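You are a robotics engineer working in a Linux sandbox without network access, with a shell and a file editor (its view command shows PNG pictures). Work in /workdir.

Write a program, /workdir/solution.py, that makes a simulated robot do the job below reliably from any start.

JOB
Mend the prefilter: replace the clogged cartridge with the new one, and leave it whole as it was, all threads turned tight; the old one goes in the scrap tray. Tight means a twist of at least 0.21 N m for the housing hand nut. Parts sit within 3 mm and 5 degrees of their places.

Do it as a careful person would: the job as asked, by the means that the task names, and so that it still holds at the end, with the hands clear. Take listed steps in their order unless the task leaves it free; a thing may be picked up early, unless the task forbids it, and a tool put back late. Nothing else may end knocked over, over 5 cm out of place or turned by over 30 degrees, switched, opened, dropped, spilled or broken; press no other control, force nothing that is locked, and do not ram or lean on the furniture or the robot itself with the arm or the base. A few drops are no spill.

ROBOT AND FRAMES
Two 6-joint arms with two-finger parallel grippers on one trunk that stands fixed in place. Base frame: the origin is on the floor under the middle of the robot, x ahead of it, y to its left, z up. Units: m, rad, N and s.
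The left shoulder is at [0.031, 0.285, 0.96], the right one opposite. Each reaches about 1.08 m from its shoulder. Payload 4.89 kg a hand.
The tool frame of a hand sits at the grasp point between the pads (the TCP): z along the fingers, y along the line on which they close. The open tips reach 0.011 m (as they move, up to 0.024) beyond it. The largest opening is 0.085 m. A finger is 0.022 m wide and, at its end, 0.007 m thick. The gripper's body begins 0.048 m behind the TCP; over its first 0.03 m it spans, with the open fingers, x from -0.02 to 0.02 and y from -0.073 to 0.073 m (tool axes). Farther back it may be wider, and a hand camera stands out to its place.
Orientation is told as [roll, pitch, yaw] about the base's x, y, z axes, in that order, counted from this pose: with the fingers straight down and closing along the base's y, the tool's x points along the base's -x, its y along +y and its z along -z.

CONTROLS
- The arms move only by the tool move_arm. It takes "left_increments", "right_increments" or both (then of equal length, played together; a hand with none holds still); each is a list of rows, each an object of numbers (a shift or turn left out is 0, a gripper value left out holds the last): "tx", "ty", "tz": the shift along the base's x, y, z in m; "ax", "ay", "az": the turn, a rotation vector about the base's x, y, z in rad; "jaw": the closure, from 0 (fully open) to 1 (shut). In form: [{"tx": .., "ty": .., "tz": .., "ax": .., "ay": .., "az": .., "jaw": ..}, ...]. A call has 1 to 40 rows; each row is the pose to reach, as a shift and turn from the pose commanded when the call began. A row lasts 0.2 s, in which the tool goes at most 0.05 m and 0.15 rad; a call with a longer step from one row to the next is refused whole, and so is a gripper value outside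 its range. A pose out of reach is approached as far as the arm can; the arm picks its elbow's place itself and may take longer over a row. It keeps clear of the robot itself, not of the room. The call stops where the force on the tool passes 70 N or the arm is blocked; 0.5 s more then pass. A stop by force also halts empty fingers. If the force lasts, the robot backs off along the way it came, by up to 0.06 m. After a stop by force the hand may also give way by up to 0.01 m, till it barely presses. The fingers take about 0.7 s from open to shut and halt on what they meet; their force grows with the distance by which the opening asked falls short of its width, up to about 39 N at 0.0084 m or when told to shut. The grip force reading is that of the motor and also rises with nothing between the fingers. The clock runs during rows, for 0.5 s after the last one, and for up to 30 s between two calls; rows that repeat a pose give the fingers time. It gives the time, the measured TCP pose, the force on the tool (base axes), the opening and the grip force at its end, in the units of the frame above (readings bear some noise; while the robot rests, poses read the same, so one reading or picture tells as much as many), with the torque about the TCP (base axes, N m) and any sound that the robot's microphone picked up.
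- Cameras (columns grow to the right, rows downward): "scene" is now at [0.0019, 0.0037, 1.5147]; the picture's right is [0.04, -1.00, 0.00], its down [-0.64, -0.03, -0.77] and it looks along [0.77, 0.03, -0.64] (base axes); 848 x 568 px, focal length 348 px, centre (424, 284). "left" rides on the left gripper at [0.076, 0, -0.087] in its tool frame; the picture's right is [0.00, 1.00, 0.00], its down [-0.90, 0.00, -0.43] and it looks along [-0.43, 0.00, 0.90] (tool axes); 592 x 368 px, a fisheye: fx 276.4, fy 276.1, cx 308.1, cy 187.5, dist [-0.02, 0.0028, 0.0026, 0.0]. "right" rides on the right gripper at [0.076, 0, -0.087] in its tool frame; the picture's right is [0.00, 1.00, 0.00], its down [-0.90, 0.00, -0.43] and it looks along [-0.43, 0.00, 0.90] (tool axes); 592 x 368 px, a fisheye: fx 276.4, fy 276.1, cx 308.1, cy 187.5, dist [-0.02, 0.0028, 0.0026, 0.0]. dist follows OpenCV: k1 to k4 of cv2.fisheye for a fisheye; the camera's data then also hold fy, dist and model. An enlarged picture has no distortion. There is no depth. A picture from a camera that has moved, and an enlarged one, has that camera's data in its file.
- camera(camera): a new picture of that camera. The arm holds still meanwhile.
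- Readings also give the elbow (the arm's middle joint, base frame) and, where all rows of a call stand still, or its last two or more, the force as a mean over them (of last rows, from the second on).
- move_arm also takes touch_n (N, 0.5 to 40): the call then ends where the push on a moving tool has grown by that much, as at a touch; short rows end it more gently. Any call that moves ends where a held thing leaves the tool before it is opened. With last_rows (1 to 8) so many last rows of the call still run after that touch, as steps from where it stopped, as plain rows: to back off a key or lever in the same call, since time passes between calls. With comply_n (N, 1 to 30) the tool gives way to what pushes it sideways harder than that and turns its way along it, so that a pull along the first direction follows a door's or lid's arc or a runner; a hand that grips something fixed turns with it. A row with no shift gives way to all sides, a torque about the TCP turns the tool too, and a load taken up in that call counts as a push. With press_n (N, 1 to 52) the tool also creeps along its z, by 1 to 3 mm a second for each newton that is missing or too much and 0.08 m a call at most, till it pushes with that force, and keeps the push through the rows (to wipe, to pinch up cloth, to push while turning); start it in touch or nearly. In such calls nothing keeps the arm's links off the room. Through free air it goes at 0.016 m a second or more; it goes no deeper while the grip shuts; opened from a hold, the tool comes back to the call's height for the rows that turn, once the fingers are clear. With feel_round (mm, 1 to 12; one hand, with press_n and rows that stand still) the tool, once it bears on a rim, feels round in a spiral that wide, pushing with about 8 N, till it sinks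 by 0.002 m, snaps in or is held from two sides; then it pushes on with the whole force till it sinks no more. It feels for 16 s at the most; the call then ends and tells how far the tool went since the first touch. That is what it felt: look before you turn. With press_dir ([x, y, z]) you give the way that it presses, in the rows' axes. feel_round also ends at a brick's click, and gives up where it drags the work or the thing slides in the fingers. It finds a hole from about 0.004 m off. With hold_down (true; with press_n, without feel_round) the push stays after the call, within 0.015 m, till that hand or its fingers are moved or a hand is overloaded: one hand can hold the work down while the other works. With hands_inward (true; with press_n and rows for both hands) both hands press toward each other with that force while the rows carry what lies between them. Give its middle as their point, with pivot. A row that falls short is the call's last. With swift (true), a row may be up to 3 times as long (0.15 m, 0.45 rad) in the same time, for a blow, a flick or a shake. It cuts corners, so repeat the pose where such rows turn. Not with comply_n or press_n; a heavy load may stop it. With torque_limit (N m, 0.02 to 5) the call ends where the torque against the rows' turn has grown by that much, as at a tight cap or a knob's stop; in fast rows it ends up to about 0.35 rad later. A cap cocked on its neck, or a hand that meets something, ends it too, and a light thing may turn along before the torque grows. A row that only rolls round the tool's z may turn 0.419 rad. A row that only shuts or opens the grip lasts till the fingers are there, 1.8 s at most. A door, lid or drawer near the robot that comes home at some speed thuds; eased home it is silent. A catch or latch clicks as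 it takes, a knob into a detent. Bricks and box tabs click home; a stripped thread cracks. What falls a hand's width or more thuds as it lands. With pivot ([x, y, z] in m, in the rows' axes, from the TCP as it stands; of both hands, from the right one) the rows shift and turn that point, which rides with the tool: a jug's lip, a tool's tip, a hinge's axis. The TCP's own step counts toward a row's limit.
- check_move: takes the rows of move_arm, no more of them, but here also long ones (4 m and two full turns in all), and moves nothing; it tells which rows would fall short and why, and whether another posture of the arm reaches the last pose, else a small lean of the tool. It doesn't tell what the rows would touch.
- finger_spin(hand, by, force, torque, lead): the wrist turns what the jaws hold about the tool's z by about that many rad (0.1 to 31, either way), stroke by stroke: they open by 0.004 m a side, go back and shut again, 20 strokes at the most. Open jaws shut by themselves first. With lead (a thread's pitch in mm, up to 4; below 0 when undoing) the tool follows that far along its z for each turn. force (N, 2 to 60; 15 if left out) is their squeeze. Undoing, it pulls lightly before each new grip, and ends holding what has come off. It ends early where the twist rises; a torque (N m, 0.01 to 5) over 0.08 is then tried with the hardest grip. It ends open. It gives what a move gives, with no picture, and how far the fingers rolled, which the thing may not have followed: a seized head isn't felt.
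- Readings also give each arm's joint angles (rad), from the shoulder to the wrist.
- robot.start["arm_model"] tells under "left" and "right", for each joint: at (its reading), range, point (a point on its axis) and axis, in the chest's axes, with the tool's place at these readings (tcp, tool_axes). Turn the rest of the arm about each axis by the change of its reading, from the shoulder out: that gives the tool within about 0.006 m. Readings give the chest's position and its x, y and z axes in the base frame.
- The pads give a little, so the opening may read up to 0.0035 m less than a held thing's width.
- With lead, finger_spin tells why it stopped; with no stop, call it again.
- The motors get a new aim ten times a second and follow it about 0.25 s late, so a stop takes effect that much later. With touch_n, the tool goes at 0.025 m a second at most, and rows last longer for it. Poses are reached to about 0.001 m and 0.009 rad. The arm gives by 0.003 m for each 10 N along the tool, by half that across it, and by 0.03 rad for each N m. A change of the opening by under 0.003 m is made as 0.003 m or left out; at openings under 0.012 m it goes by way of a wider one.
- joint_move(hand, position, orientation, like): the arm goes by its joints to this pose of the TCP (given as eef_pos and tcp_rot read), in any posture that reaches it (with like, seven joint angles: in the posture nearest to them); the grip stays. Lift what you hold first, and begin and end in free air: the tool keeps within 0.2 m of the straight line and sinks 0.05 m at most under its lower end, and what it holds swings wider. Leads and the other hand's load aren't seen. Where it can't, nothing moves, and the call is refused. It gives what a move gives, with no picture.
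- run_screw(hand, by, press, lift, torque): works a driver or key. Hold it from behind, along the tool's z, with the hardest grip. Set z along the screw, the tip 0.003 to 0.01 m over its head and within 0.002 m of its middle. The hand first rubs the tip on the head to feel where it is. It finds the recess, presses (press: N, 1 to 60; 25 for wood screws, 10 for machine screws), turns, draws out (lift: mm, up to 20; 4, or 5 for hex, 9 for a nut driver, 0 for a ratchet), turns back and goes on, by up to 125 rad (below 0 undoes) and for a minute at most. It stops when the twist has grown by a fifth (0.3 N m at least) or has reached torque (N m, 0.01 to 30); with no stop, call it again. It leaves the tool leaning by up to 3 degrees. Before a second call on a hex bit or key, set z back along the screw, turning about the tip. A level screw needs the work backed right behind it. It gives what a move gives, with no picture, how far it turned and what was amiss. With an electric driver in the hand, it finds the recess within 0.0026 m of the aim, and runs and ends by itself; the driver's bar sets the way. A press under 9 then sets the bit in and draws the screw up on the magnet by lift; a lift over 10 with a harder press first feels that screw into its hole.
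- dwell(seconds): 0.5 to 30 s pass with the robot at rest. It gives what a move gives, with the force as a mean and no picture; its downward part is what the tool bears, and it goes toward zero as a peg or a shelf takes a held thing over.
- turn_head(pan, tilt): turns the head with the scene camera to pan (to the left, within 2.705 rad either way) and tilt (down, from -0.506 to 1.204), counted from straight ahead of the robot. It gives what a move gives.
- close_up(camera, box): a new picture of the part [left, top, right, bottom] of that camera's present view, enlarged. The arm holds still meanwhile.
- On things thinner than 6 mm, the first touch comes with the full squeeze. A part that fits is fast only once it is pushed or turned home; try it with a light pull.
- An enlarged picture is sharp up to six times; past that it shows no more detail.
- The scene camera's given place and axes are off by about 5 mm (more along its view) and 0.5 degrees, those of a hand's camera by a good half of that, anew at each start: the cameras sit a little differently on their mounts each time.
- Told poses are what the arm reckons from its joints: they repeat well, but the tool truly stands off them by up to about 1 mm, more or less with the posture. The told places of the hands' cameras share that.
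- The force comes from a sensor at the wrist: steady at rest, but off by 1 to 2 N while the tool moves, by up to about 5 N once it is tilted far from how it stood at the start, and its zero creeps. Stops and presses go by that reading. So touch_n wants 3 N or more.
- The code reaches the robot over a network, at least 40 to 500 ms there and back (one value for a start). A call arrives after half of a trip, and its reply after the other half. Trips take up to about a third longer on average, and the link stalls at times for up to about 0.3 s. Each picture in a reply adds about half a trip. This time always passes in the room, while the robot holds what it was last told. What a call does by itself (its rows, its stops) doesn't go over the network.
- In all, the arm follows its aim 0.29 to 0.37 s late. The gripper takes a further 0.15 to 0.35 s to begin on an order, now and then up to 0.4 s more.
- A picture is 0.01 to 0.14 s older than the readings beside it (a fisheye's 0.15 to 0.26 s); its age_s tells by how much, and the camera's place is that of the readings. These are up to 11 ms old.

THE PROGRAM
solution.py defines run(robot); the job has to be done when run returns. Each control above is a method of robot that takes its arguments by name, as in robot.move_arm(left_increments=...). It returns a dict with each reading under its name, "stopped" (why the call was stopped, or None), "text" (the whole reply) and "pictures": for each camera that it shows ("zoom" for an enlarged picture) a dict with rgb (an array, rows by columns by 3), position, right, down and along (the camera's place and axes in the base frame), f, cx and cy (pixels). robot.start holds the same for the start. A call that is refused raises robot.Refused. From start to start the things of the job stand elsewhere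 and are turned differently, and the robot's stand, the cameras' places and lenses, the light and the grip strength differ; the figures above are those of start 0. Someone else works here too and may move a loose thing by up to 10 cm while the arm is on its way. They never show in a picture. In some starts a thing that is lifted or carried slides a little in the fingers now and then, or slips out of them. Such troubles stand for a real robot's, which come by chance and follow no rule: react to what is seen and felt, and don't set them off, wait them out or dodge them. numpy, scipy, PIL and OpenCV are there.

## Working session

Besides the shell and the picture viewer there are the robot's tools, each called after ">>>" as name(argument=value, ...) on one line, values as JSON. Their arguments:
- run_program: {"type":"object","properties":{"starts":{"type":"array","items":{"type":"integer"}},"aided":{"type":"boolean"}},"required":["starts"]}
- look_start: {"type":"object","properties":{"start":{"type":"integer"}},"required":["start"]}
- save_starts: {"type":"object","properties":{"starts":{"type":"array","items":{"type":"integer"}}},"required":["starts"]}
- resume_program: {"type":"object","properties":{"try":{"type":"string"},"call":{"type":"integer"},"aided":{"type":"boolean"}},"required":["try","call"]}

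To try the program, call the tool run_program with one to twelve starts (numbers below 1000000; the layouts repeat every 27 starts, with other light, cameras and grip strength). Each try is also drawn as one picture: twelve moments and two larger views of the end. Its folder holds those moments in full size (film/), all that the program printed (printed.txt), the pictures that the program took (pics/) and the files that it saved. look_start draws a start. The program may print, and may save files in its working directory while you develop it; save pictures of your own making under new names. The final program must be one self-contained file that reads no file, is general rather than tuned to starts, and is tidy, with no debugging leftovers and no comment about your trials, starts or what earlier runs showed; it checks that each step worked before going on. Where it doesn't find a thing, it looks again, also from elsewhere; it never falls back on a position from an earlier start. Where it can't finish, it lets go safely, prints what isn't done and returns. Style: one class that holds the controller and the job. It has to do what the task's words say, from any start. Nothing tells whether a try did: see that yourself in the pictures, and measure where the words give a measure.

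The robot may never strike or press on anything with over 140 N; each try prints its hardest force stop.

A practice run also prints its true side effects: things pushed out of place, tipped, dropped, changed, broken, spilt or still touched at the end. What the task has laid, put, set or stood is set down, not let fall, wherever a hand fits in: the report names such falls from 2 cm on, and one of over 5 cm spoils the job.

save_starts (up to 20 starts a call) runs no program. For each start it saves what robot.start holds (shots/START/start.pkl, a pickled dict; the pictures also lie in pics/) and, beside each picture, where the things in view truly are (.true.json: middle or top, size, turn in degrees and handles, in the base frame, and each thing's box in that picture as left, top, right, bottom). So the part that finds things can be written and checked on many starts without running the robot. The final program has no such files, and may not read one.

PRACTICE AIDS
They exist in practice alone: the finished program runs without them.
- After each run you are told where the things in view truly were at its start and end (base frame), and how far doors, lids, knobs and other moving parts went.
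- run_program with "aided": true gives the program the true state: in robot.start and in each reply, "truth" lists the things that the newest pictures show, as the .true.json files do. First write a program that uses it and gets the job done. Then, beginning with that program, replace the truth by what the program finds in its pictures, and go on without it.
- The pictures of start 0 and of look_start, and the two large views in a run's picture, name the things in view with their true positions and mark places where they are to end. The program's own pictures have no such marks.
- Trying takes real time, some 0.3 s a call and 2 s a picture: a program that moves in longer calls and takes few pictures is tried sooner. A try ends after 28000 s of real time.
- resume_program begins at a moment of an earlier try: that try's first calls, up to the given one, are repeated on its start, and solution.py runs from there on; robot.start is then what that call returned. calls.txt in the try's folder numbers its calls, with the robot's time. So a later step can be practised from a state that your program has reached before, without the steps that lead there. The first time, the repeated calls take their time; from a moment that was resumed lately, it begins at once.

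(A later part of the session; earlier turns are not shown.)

View /workdir/v/a.png

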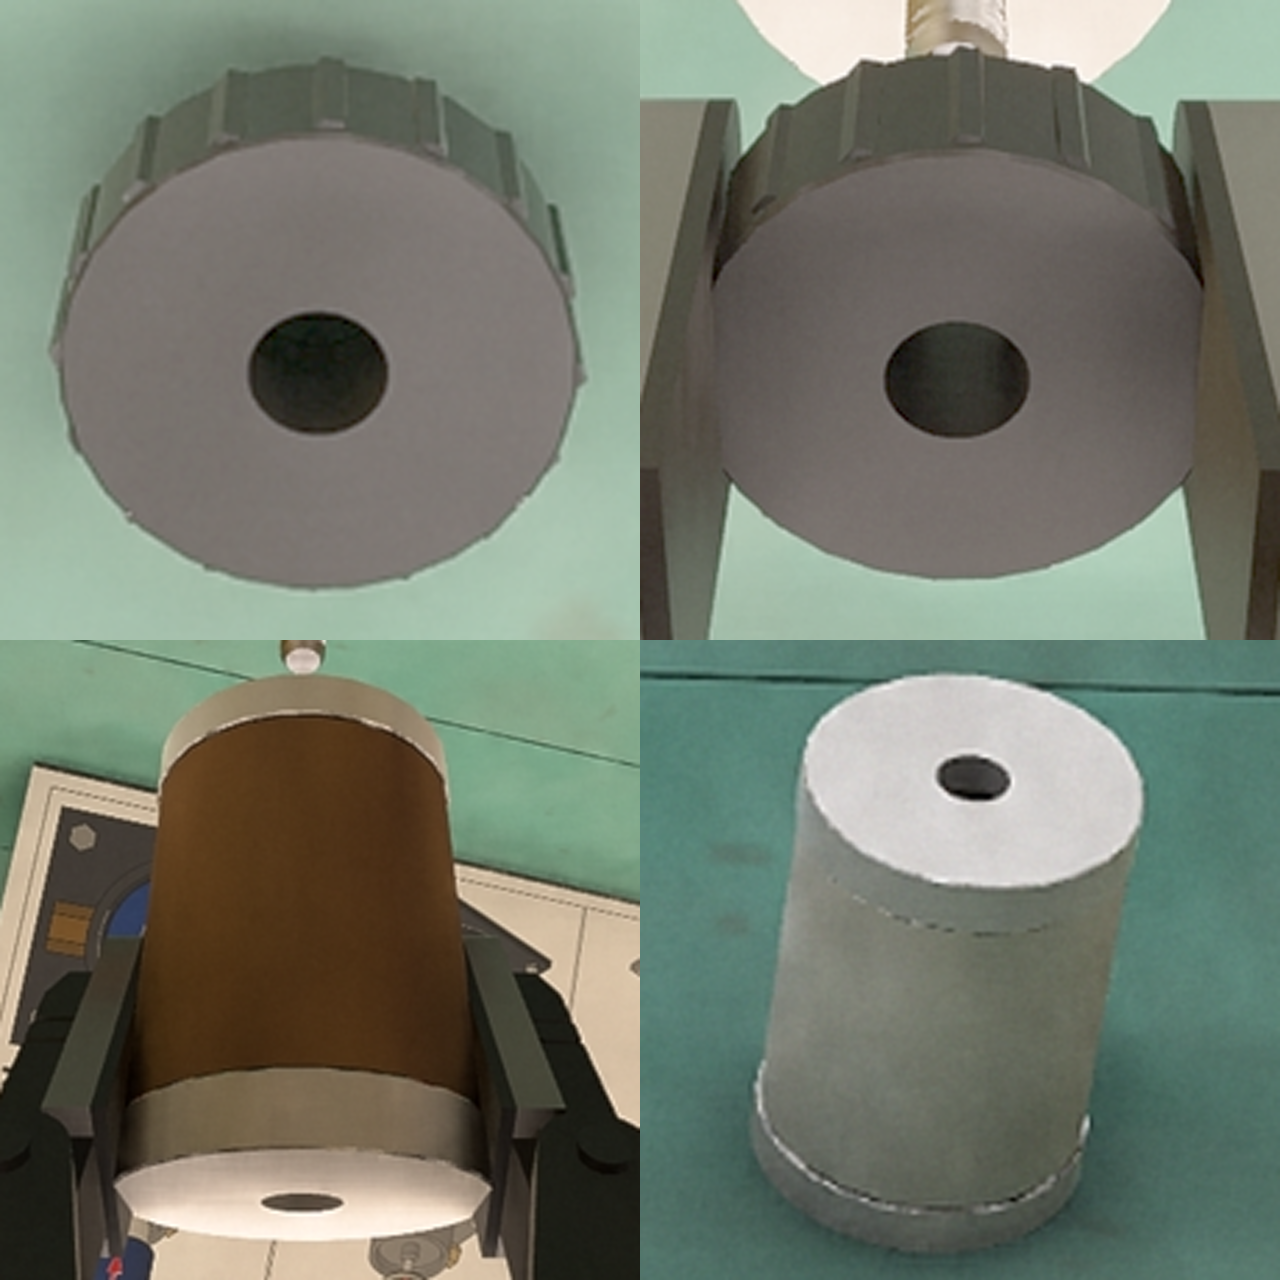

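```bash
cd /workdir && ls -la && cat vis.py && cat lib_head.py && cat t1.py && cat col.py
```

```text
total 68
drwxr-xr-x  7 agent agent 4096 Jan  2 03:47 .
drwxr-xr-x 22 root  root  4096 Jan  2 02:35 ..
-rw-r--r--  1 agent agent 1406 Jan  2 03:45 col.py
-rw-r--r--  1 agent agent 2788 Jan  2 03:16 lib_head.py
-rw-r--r--  1 agent agent  438 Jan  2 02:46 mont.py
drwxr-xr-x  2 agent agent 4096 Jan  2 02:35 pics
drwxr-xr-x 11 agent agent 4096 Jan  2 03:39 runs
-rw-r--r--  1 agent agent  581 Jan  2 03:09 sheet.py
drwxr-xr-x 29 agent agent 4096 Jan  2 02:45 shots
-rw-r--r--  1 agent agent 3521 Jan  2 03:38 solution.py
drwxr-xr-x  3 agent agent 4096 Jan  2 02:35 start0
-rw-r--r--  1 agent agent 2090 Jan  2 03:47 t1.py
-rw-r--r--  1 agent agent  498 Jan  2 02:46 tab.py
drwxr-xr-x  2 agent agent 4096 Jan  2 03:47 v
-rw-r--r--  1 agent agent 8443 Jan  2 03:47 vis.py
import cv2
import numpy as np
from scipy.optimize import least_squares
from scipy.spatial.transform import Rotation

UP = np.array([0.0, 0.0, 1.0])
# radius, height, lower end of the wide body, radius of the top hole, colour
PARTS = {
    "nut": dict(radius=0.0155, height=0.019, body=0.012, hole=0.0040, colour="dark"),
    "housing": dict(radius=0.0287, height=0.078, body=0.078, hole=0.0045, colour="blue"),
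    "new cartridge": dict(radius=0.0210, height=0.064, body=0.064, hole=0.0045, colour="white"),
    "old cartridge": dict(radius=0.0210, height=0.064, body=0.064, hole=0.0045, colour="soiled"),
}

def unit(v):
    return v / (np.linalg.norm(v, axis=-1, keepdims=True) + 1e-12)

def ramp(x, low, high):
    return np.clip((x - low) / (high - low), 0.0, 1.0)

def project(view, points):
    d = np.asarray(points) - view["position"]
    x, y, z = d @ view["right"], d @ view["down"], d @ view["along"]
    if view.get("model") == "fisheye":
        r = np.hypot(x, y) + 1e-9
        a = np.arctan2(r, z)
        scale = a * np.polyval([*view["dist"][::-1], 1.0], a * a) / r
    else:
        scale = 1.0 / np.maximum(z, 1e-3)
    return np.stack([view["cx"] - 0.5 + view["f"] * x * scale,
                     view["cy"] - 0.5 + view.get("fy", view["f"]) * y * scale], -1)

def sample(image, pixels):
    flat = np.clip(pixels, -9, 9999).reshape(-1, 2).astype(np.float32)
    count = len(flat)
    flat = np.pad(flat, ((0, -count % 1024), (0, 0))).reshape(-1, 1024, 2)
    out = cv2.remap(image, flat, None, cv2.INTER_LINEAR, borderValue=0)
    return out.reshape(-1, *image.shape[2:])[:count].reshape(pixels.shape[:-1] + image.shape[2:])

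def colours(rgb):
    rgb = cv2.GaussianBlur(rgb.astype(np.float32), (0, 0), 0.8) + 6.0
    red, blue = np.log(rgb[..., 0] / rgb[..., 1]), np.log(rgb[..., 2] / rgb[..., 1])
    light = rgb.max(-1)
    greenish = (red < -0.12) & (red > -0.55) & (blue < 0.02) & (blue > -0.35) & (light > 70)
    level = np.median(light[greenish]) if greenish.mean() > 0.01 else 180.0
    tint = np.median(red[greenish]) if greenish.mean() > 0.01 else -0.28
    light = light / level
    not_green = ramp(red - tint, 0.08, 0.16)
    maps = dict(
        bench=(1 - not_green) * ramp(red - tint, -0.35, -0.25) * ramp(blue, 0.08, 0.02) * ramp(light, 0.4, 0.55),
        blue=ramp(blue, 0.10, 0.22) * ramp(blue - red, 0.15, 0.3),
        red=ramp(red, 0.35, 0.55) * ramp(blue, -0.45, -0.3),
        white=not_green * ramp(red, 0.3, 0.2) * ramp(blue, -0.5, -0.4) * ramp(blue, 0.2, 0.1) * ramp(light, 0.35, 0.5),
        brown=ramp(red, 0.15, 0.3) * ramp(blue, -0.35, -0.5),
        dark=ramp(light, 0.62, 0.48) * ramp(np.abs(blue - red), 0.4, 0.25) * ramp(red, 0.4, 0.25))
    maps["soiled"] = np.maximum(maps["white"], maps["brown"])
    return {k: v.astype(np.float32) for k, v in maps.items()}

def outline(eye, top, axis, radius, length, count):
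    """Points round the silhouette of cylinders (N x 3 tops and axes): N x 4*count x 3, top arc, side, foot arc, side."""
    to_eye = eye - top
    rise = np.sum(to_eye * axis, -1, keepdims=True)
    flat = to_eye - rise * axis
    e1 = unit(flat); e2 = np.cross(axis, e1)
    half = np.arccos(np.minimum(radius / (np.linalg.norm(flat, axis=-1, keepdims=True) + 1e-9), 1.0))
    s = (np.arange(count) + 0.5) / count
    near, far = half * (2 * s - 1), half + (2 * np.pi - 2 * half) * s
    angle = np.concatenate([np.where(rise > 0, far, near), -half + 0 * s, np.where(rise < -length, far, near), half + 0 * s], -1)
    depth = np.concatenate([0 * s, s, 1 + 0 * s, s]) * length
    radial = np.cos(angle)[..., None] * e1[:, None] + np.sin(angle)[..., None] * e2[:, None]
    return top[:, None] + radius * radial - depth[:, None] * axis[:, None], radial

def match(view, part, tops, axes, margin):
    spec = PARTS[part]
    likeness = view["colours"][spec["colour"]]
    axes = np.broadcast_to(axes, tops.shape)
    scores = []
    for i in range(0, len(tops), 4000):
        top, axis = tops[i:i + 4000], axes[i:i + 4000]
        def mean(grow):
            points, _ = outline(view["position"], top + grow * axis, axis, spec["radius"] + grow, spec["body"] + 2 * grow, 6)
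            return sample(likeness, project(view, points)).mean(-1)
        scores.append(0.7 * mean(-margin) + 0.3 * mean(-0.4 * min(spec["radius"], spec["body"])) - mean(margin))
    scores = np.concatenate(scores)
    best = int(np.argmax(scores))
    return tops[best], axes[best], float(scores[best])

def edges(view, part, top, axis, with_hole):
    spec = PARTS[part]; n = 28
    points, radial = (a[0] for a in outline(view["position"], top[None], axis[None], spec["radius"], spec["body"], n))
    tangent = np.cross(axis, radial)
    tangent[n:2 * n] = tangent[3 * n:] = axis
    inner = np.tile(top - 0.5 * spec["body"] * axis, (4 * n, 1))
    kind = np.zeros(4 * n, int)
    rise = (view["position"] - top) @ axis
    if rise > 0.01:
        rim = radial[2 * n:3 * n]
        extra = [(top + spec["radius"] * rim, rim, 1)]
        if with_hole:
            ring = np.vstack([radial[:n:2], rim[::2]])
            extra.append((top + spec["hole"] * ring, ring, 2))
        for p, r, k in extra:
            points, tangent = np.vstack([points, p]), np.vstack([tangent, np.cross(axis, r)])
            inner, kind = np.vstack([inner, np.tile(top, (len(p), 1))]), np.r_[kind, [k] * len(p)]
    pixel = project(view, points)
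    along = unit(project(view, points + 1e-4 * tangent) - pixel)
    normal = along[:, ::-1] * [1, -1]
    normal *= np.sign(np.sum(normal * (pixel - project(view, inner)), -1))[:, None]
    return points, pixel, normal, along, kind

def fit(view, part, top, axis, freedom, with_hole=True, reaches=(14, 9, 6, 4, 3), debug=None):
    """freedom: rows of (shift, turn) one sigma each"""
    likeness = view["colours"][PARTS[part]["colour"]]
    image = np.sqrt(cv2.GaussianBlur(view["rgb"].astype(np.float32), (0, 0), 0.9))
    freedom = np.asarray(freedom)
    def moved(q, points):
        step = q @ freedom
        return top + step[:3] + Rotation.from_rotvec(step[3:]).apply(points)
    q = np.zeros(len(freedom))
    for reach in reaches:
        turn = Rotation.from_rotvec((q @ freedom)[3:])
        now = moved(q, np.zeros(3))
        points, pixel, normal, along, kind = edges(view, part, now, turn.apply(axis), with_hole)
        local = turn.inv().apply(points - now)
        steps = np.arange(-reach, reach + 0.1, 0.5)
        line = pixel[:, None] + steps[:, None] * normal[:, None]
        def across(picture, offset):
            return np.mean([sample(picture, line + (offset * normal + k * along)[:, None]) for k in (-1.5, 0, 1.5)], 0)
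        change = across(image, 1.0) - across(image, -1.0)
        inside, outside = across(likeness, -3.5), across(likeness, 3.5)
        sharp = np.choose(kind[:, None], [np.linalg.norm(change, axis=-1), -change.sum(-1) / 1.7, change.sum(-1) / 1.7])
        gate = np.choose(kind[:, None], [inside * (1 - 0.85 * outside), outside, outside])
        peak = np.zeros(sharp.shape, bool)
        peak[:, 1:-1] = (sharp[:, 1:-1] >= sharp[:, :-2]) & (sharp[:, 1:-1] > sharp[:, 2:]) & (sharp[:, 1:-1] > 0.25)
        merit = np.where(peak, np.sqrt(np.abs(sharp)) * gate * np.exp(-0.5 * (steps / reach) ** 2), 0)
        best = np.clip(merit.argmax(1), 1, len(steps) - 2)
        rows = np.arange(len(best))
        a, b, c = (sharp[rows, best + k] for k in (-1, 0, 1))
        found = pixel + (steps[best] + 0.25 * (a - c) / np.minimum(a - 2 * b + c, -1e-6))[:, None] * normal
        size = view["rgb"].shape[1::-1]
        good = (merit.max(1) > 0.2) & np.all((found > 4) & (found < np.array(size) - 5), -1)
        if good.sum() < 12:
            return top, axis, 0.0
        def misses(q):
            return np.sum((project(view, moved(q, local[good])) - found[good]) * normal[good], -1)
        scale = max(reach / 5, 0.6)
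        q = least_squares(lambda q: np.r_[misses(q), 0.7 * scale * np.tanh(0) + q], q, loss="cauchy", f_scale=scale).x
    if debug is not None: debug.update(pixel=project(view, moved(q, local)), found=found, good=good, miss=misses(q), kind=kind)
    return moved(q, np.zeros(3)), Rotation.from_rotvec((q @ freedom)[3:]).apply(axis), float(np.sum(np.abs(misses(q)) < 1.5) / len(good))

def grid(centre, spans, step):
    axes = [np.arange(-s, s + step / 2, step) if s else np.zeros(1) for s in spans]
    return centre + np.stack(np.meshgrid(*axes, indexing="ij"), -1).reshape(-1, 3)
import numpy as np, time
from scipy.spatial.transform import Rotation as Rot
R0 = np.diag([-1., 1., -1.])
class X:
    def __init__(s, robot):
        s.r = robot; s.last = dict(robot.start); s.truth = {}
        s.take(robot.start)
    def take(s, rep):
        s.last.update({k: v for k, v in rep.items() if k != "pictures"})
        for t in rep.get("truth", []) or []:
            s.truth[t["name"]] = t
        return rep
    def pose(s, h):
        return np.array(s.last[h + "_eef_pos"]), Rot.from_euler("xyz", s.last[h + "_tcp_rot"]).as_matrix() @ R0
    def show(s, tag, rep, h, full=False):
        if full: print(tag, rep["text"], list(rep.get("pictures", {})))
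        else:
            extra = [l for l in rep["text"].split("\n") if not l.startswith(("left_", "right_", "chest", "head", "time_s", "left joints", "right joints"))]
            print(tag, "t", rep.get("time_s"), "p", rep.get(h + "_eef_pos"), "r", rep.get(h + "_tcp_rot"), "F", rep.get(h + "_contact_force"), "T", rep.get(h + "_wrist_torque"), "w", rep.get(h + "_grip_width"), rep.get(h + "_finger_force"), "stop", (rep["stopped"] or "")[:70], [e for e in extra if e != rep["stopped"]])
    def tr(s, *names):
        for n, t in s.truth.items():
            if not names or any(k in n for k in names): print("    ", t)
    def go(s, h, p=None, R=None, jaw=None, step=0.04, hold=1, tag="go", full=False, **kw):
        p0, Ra = s.pose(h)
        d = np.zeros(3) if p is None else np.array(p) - p0
        w = np.zeros(3) if R is None else Rot.from_matrix(R @ Ra.T).as_rotvec()
        n = int(max(1, np.ceil(np.linalg.norm(d) / step), np.ceil(np.linalg.norm(w) / 0.14)))
        rows = []
        for i in list(range(1, n + 1)) + [n] * hold:
            row = dict(zip(("tx", "ty", "tz", "ax", "ay", "az"), map(float, np.r_[d, w] * i / n)))
            if jaw is not None: row["jaw"] = jaw
            rows.append(row)
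        rep = s.take(s.r.move_arm(**{h + "_increments": rows}, **kw))
        s.show(tag, rep, h, full)
        return rep
def ori(yaw=0., tilt=0.):
    return Rot.from_euler("z", yaw).as_matrix() @ Rot.from_euler("y", -tilt).as_matrix() @ R0
def zoom_scene(x, p, half=0.08):
    cam = x.scene
    d = np.array(p) - cam["position"]
    z = d @ cam["along"]; u = cam["cx"] + cam["f"] * (d @ cam["right"]) / z; v = cam["cy"] + cam["f"] * (d @ cam["down"]) / z
    r = cam["f"] * half / z
    return x.take(x.r.close_up(camera="scene", box=[int(u - 1.5 * r), int(v - r), int(u + 1.5 * r), int(v + r)]))
def rows_turn(total, dz, step=0.40, jaw=None, hold=1):
    n = int(np.ceil(abs(total) / step))
    rows = []
    for i in list(range(1, n + 1)) + [n] * hold:
        r = {"az": total * i / n, "tz": dz * i / n}
        if jaw is not None: r["jaw"] = jaw
        rows.append(r)
    return rows
from vis import *
import json,time
def loadpic(f):
    v={k:(np.array(x) if isinstance(x,list) and k!='dist' else x) for k,x in json.load(open(f+'.json')).items()}
    v['rgb']=cv2.imread(f+'.png')[...,::-1].copy(); v['colours']=colours(v['rgb']); return v
def draw(v,dbg):
    im=np.ascontiguousarray(v['rgb'][...,::-1])
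    if 'pixel' in dbg:
        for p in dbg['pixel']: cv2.circle(im,(int(p[0]*16),int(p[1]*16)),16,(0,255,255),-1,cv2.LINE_AA,4)
        for p,m in zip(dbg['found'][dbg['good']],dbg['miss']): cv2.circle(im,(int(p[0]*16),int(p[1]*16)),24,(0,255,0) if abs(m)<1.5 else (0,0,255),-1,cv2.LINE_AA,4)
    return im
if __name__=="__main__":
  cases=[('004_start7/pics/003_zoom','nut',[.75,-.06,.871],True),('004_start7/pics/003_zoom','housing',[.75,-.06,.852],False),
  ('006_start7/pics/101_zoom','nut',[.661,-.151,.759],True),('006_start7/pics/107_zoom','housing',[.75,-.06,.852],False),
  ('006_start7/pics/115_zoom','housing',[.75,-.06,.963],True),('006_start7/pics/115_zoom','new cartridge',[.768,-.201,.804],True),
  ('006_start7/pics/125_zoom','old cartridge',[.75,-.06,.838],False),('006_start7/pics/133_zoom','old cartridge',[.75,-.06,.9585],True),
  ('009_start7/pics/163_zoom','housing',[.623,-.213,.818],True),('009_start7/pics/169_zoom','housing',[.75,-.06,.961],True),
  ('008_start7/pics/182_zoom','nut',[.75,-.06,.9035],True),('002_start0/pics/002_zoom','new cartridge',[.877,-.168,.804],True)]
  for i,(f,part,tr,hole) in enumerate(cases):
    v=loadpic('runs/'+f); t=time.time(); tr=np.array(tr)
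    sc='002_' in f
    top,ax,s=match(v,part,grid(tr,(.016,.016,0) if sc else (.008,.008,.004),.002 if sc else .001),UP,.0015)
    dbg={}
    top2,ax2,sup=fit(v,part,top,UP,np.diag([.01,.01,.01,.01,.01,0])[:5],hole,debug=dbg)
    print(f,part,'match',np.round((top-tr)*1e3,1),round(s,2),'fit',np.round((top2-tr)*1e3,2),np.round(ax2[:2],3),round(sup,2),round(time.time()-t,2), 'miss by kind',[np.round(np.median(dbg['miss'][dbg['kind'][dbg['good']]==k]),2) for k in range(3) if (dbg['kind'][dbg['good']]==k).any()])
    cv2.imwrite(f'v/f{i:02d}.png',draw(v,dbg))
import json,pickle,cv2
import numpy as np
def project(cam, pts):
    d = np.asarray(pts) - cam["position"]
    x, y, z = d @ cam["right"], d @ cam["down"], d @ cam["along"]
    if cam.get("model") == "fisheye":
        r = np.hypot(x, y)+1e-9; th = np.arctan2(r, z); k=cam["dist"]
        s = th*(1+k[0]*th**2+k[1]*th**4+k[2]*th**6+k[3]*th**8)/r
        return np.stack([cam["cx"]+cam["f"]*x*s, cam["cy"]+cam["fy"]*y*s],-1)
    return np.stack([cam["cx"]+cam["f"]*x/z, cam["cy"]+cam["f"]*y/z],-1)
def load(i):
    s=pickle.load(open(f'shots/{i}/start.pkl','rb')); th={}
    for c in ('scene','left','right'):
        for t in json.load(open(f'shots/{i}/pics/000_{c}.true.json'))['things']: th[t['name']]=t
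    return s,th
if __name__=="__main__":
  for c in ('scene','right'):
    print(c)
    for i in range(27):
        s,th=load(i); cam=s['pictures'][c]; im=cam['rgb']
        def at(p):
            u,v=np.round(project(cam,p)-.5).astype(int)
            if not(0<v<im.shape[0] and 0<u<im.shape[1]): return None
            return tuple(int(k) for k in np.median(im[v-1:v+2,u-1:u+2].reshape(-1,3),0))
        H=np.array(th['filter housing']['centre']); C=np.array(th['new cartridge']['centre']); T=np.array(th['scrap tray inside']['top'])
        print(i,cam['f'],'table',at([H[0]-.13,H[1]+.06,.74]),'hous',at(H+[-.028,0,0]),'cside',at(C+[-.021,0,0]),'ctop',at(C+[0,.012,.032]),'tray',at(T+[.01,0,0]))
```

```bash
cd /workdir && cat solution.py | tail -80; ls runs; ls runs/009* ; ls runs/009*/pics | head -50; cat tab.py
```

```text
import numpy as np, time
from scipy.spatial.transform import Rotation as Rot
R0 = np.diag([-1., 1., -1.])
class X:
    def __init__(s, robot):
        s.r = robot; s.last = dict(robot.start); s.truth = {}
        s.take(robot.start)
    def take(s, rep):
        s.last.update({k: v for k, v in rep.items() if k != "pictures"})
        for t in rep.get("truth", []) or []:
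            s.truth[t["name"]] = t
        return rep
    def pose(s, h):
        return np.array(s.last[h + "_eef_pos"]), Rot.from_euler("xyz", s.last[h + "_tcp_rot"]).as_matrix() @ R0
    def show(s, tag, rep, h, full=False):
        if full: print(tag, rep["text"], list(rep.get("pictures", {})))
        else:
            extra = [l for l in rep["text"].split("\n") if not l.startswith(("left_", "right_", "chest", "head", "time_s", "left joints", "right joints"))]
            print(tag, "t", rep.get("time_s"), "p", rep.get(h + "_eef_pos"), "r", rep.get(h + "_tcp_rot"), "F", rep.get(h + "_contact_force"), "T", rep.get(h + "_wrist_torque"), "w", rep.get(h + "_grip_width"), rep.get(h + "_finger_force"), "stop", (rep["stopped"] or "")[:70], [e for e in extra if e != rep["stopped"]])
    def tr(s, *names):
        for n, t in s.truth.items():
            if not names or any(k in n for k in names): print("    ", t)
    def go(s, h, p=None, R=None, jaw=None, step=0.04, hold=1, tag="go", full=False, **kw):
        p0, Ra = s.pose(h)
        d = np.zeros(3) if p is None else np.array(p) - p0
        w = np.zeros(3) if R is None else Rot.from_matrix(R @ Ra.T).as_rotvec()
        n = int(max(1, np.ceil(np.linalg.norm(d) / step), np.ceil(np.linalg.norm(w) / 0.14)))
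        rows = []
        for i in list(range(1, n + 1)) + [n] * hold:
            row = dict(zip(("tx", "ty", "tz", "ax", "ay", "az"), map(float, np.r_[d, w] * i / n)))
            if jaw is not None: row["jaw"] = jaw
            rows.append(row)
        rep = s.take(s.r.move_arm(**{h + "_increments": rows}, **kw))
        s.show(tag, rep, h, full)
        return rep
def ori(yaw=0., tilt=0.):
    return Rot.from_euler("z", yaw).as_matrix() @ Rot.from_euler("y", -tilt).as_matrix() @ R0
def zoom_scene(x, p, half=0.08):
    cam = x.scene
    d = np.array(p) - cam["position"]
    z = d @ cam["along"]; u = cam["cx"] + cam["f"] * (d @ cam["right"]) / z; v = cam["cy"] + cam["f"] * (d @ cam["down"]) / z
    r = cam["f"] * half / z
    return x.take(x.r.close_up(camera="scene", box=[int(u - 1.5 * r), int(v - r), int(u + 1.5 * r), int(v + r)]))
def rows_turn(total, dz, step=0.40, jaw=None, hold=1):
    n = int(np.ceil(abs(total) / step))
    rows = []
    for i in list(range(1, n + 1)) + [n] * hold:
        r = {"az": total * i / n, "tz": dz * i / n}
        if jaw is not None: r["jaw"] = jaw
        rows.append(r)
    return rows
def run(robot):
    x = X(robot); h = "right"
    mv = lambda rows, tag, **kw: (lambda rep: (x.show(tag, rep, h), rep)[1])(x.take(robot.move_arm(**{h + "_increments": rows}, **kw)))
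    x.go(h, None, None, jaw=0.48, hold=0, tag="open")
    mv(rows_turn(2.5, 0), "back")
    for tq in (0.25, 0.35, 0.35, 0.45, 0.6):
        rep = x.take(robot.finger_spin(hand=h, by=1.5, lead=1.25, torque=tq)); x.show("spin %g" % tq, rep, h)
        x.take(robot.camera(camera=h)); x.tr("nut")
    x.go(h, None, None, jaw=1, hold=0, tag="shut")
    for i in range(3):
        mv([{"az": 0.02}] * 2, "undo")
        for k in range(3):
            x.show("   dwell", x.take(robot.dwell(seconds=0.5)), h)
    x.take(robot.camera(camera=h)); x.tr("nut")
002_start0
004_start7
005_start7
006_start7
007_start7
008_start7
009_start7
010_start7
011_start7
calls.txt
film
film.png
pics
printed.txt
solution.py
156_right.json
156_right.png
161_zoom.json
161_zoom.png
163_zoom.json
163_zoom.png
169_zoom.json
169_zoom.png
174_right.json
174_right.png
179_zoom.json
179_zoom.png
188_right.json
188_right.png
219_right.json
219_right.png
import json,pickle,glob
import numpy as np
for i in range(27):
    s=pickle.load(open(f'shots/{i}/start.pkl','rb'))
    th={}
    for c in ('scene','left','right'):
        for t in json.load(open(f'shots/{i}/pics/000_{c}.true.json'))['things']:
            th[t['name']]=t
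    print(i,'L',s['left_eef_pos'],'R',s['right_eef_pos'],'chest',s['chest position'],s['head pan, tilt'])
    for n,t in th.items():
        print('   ',n,t.get('centre',t.get('top')),t['size'],t['yaw'],t.get('foot_top_z'))
```

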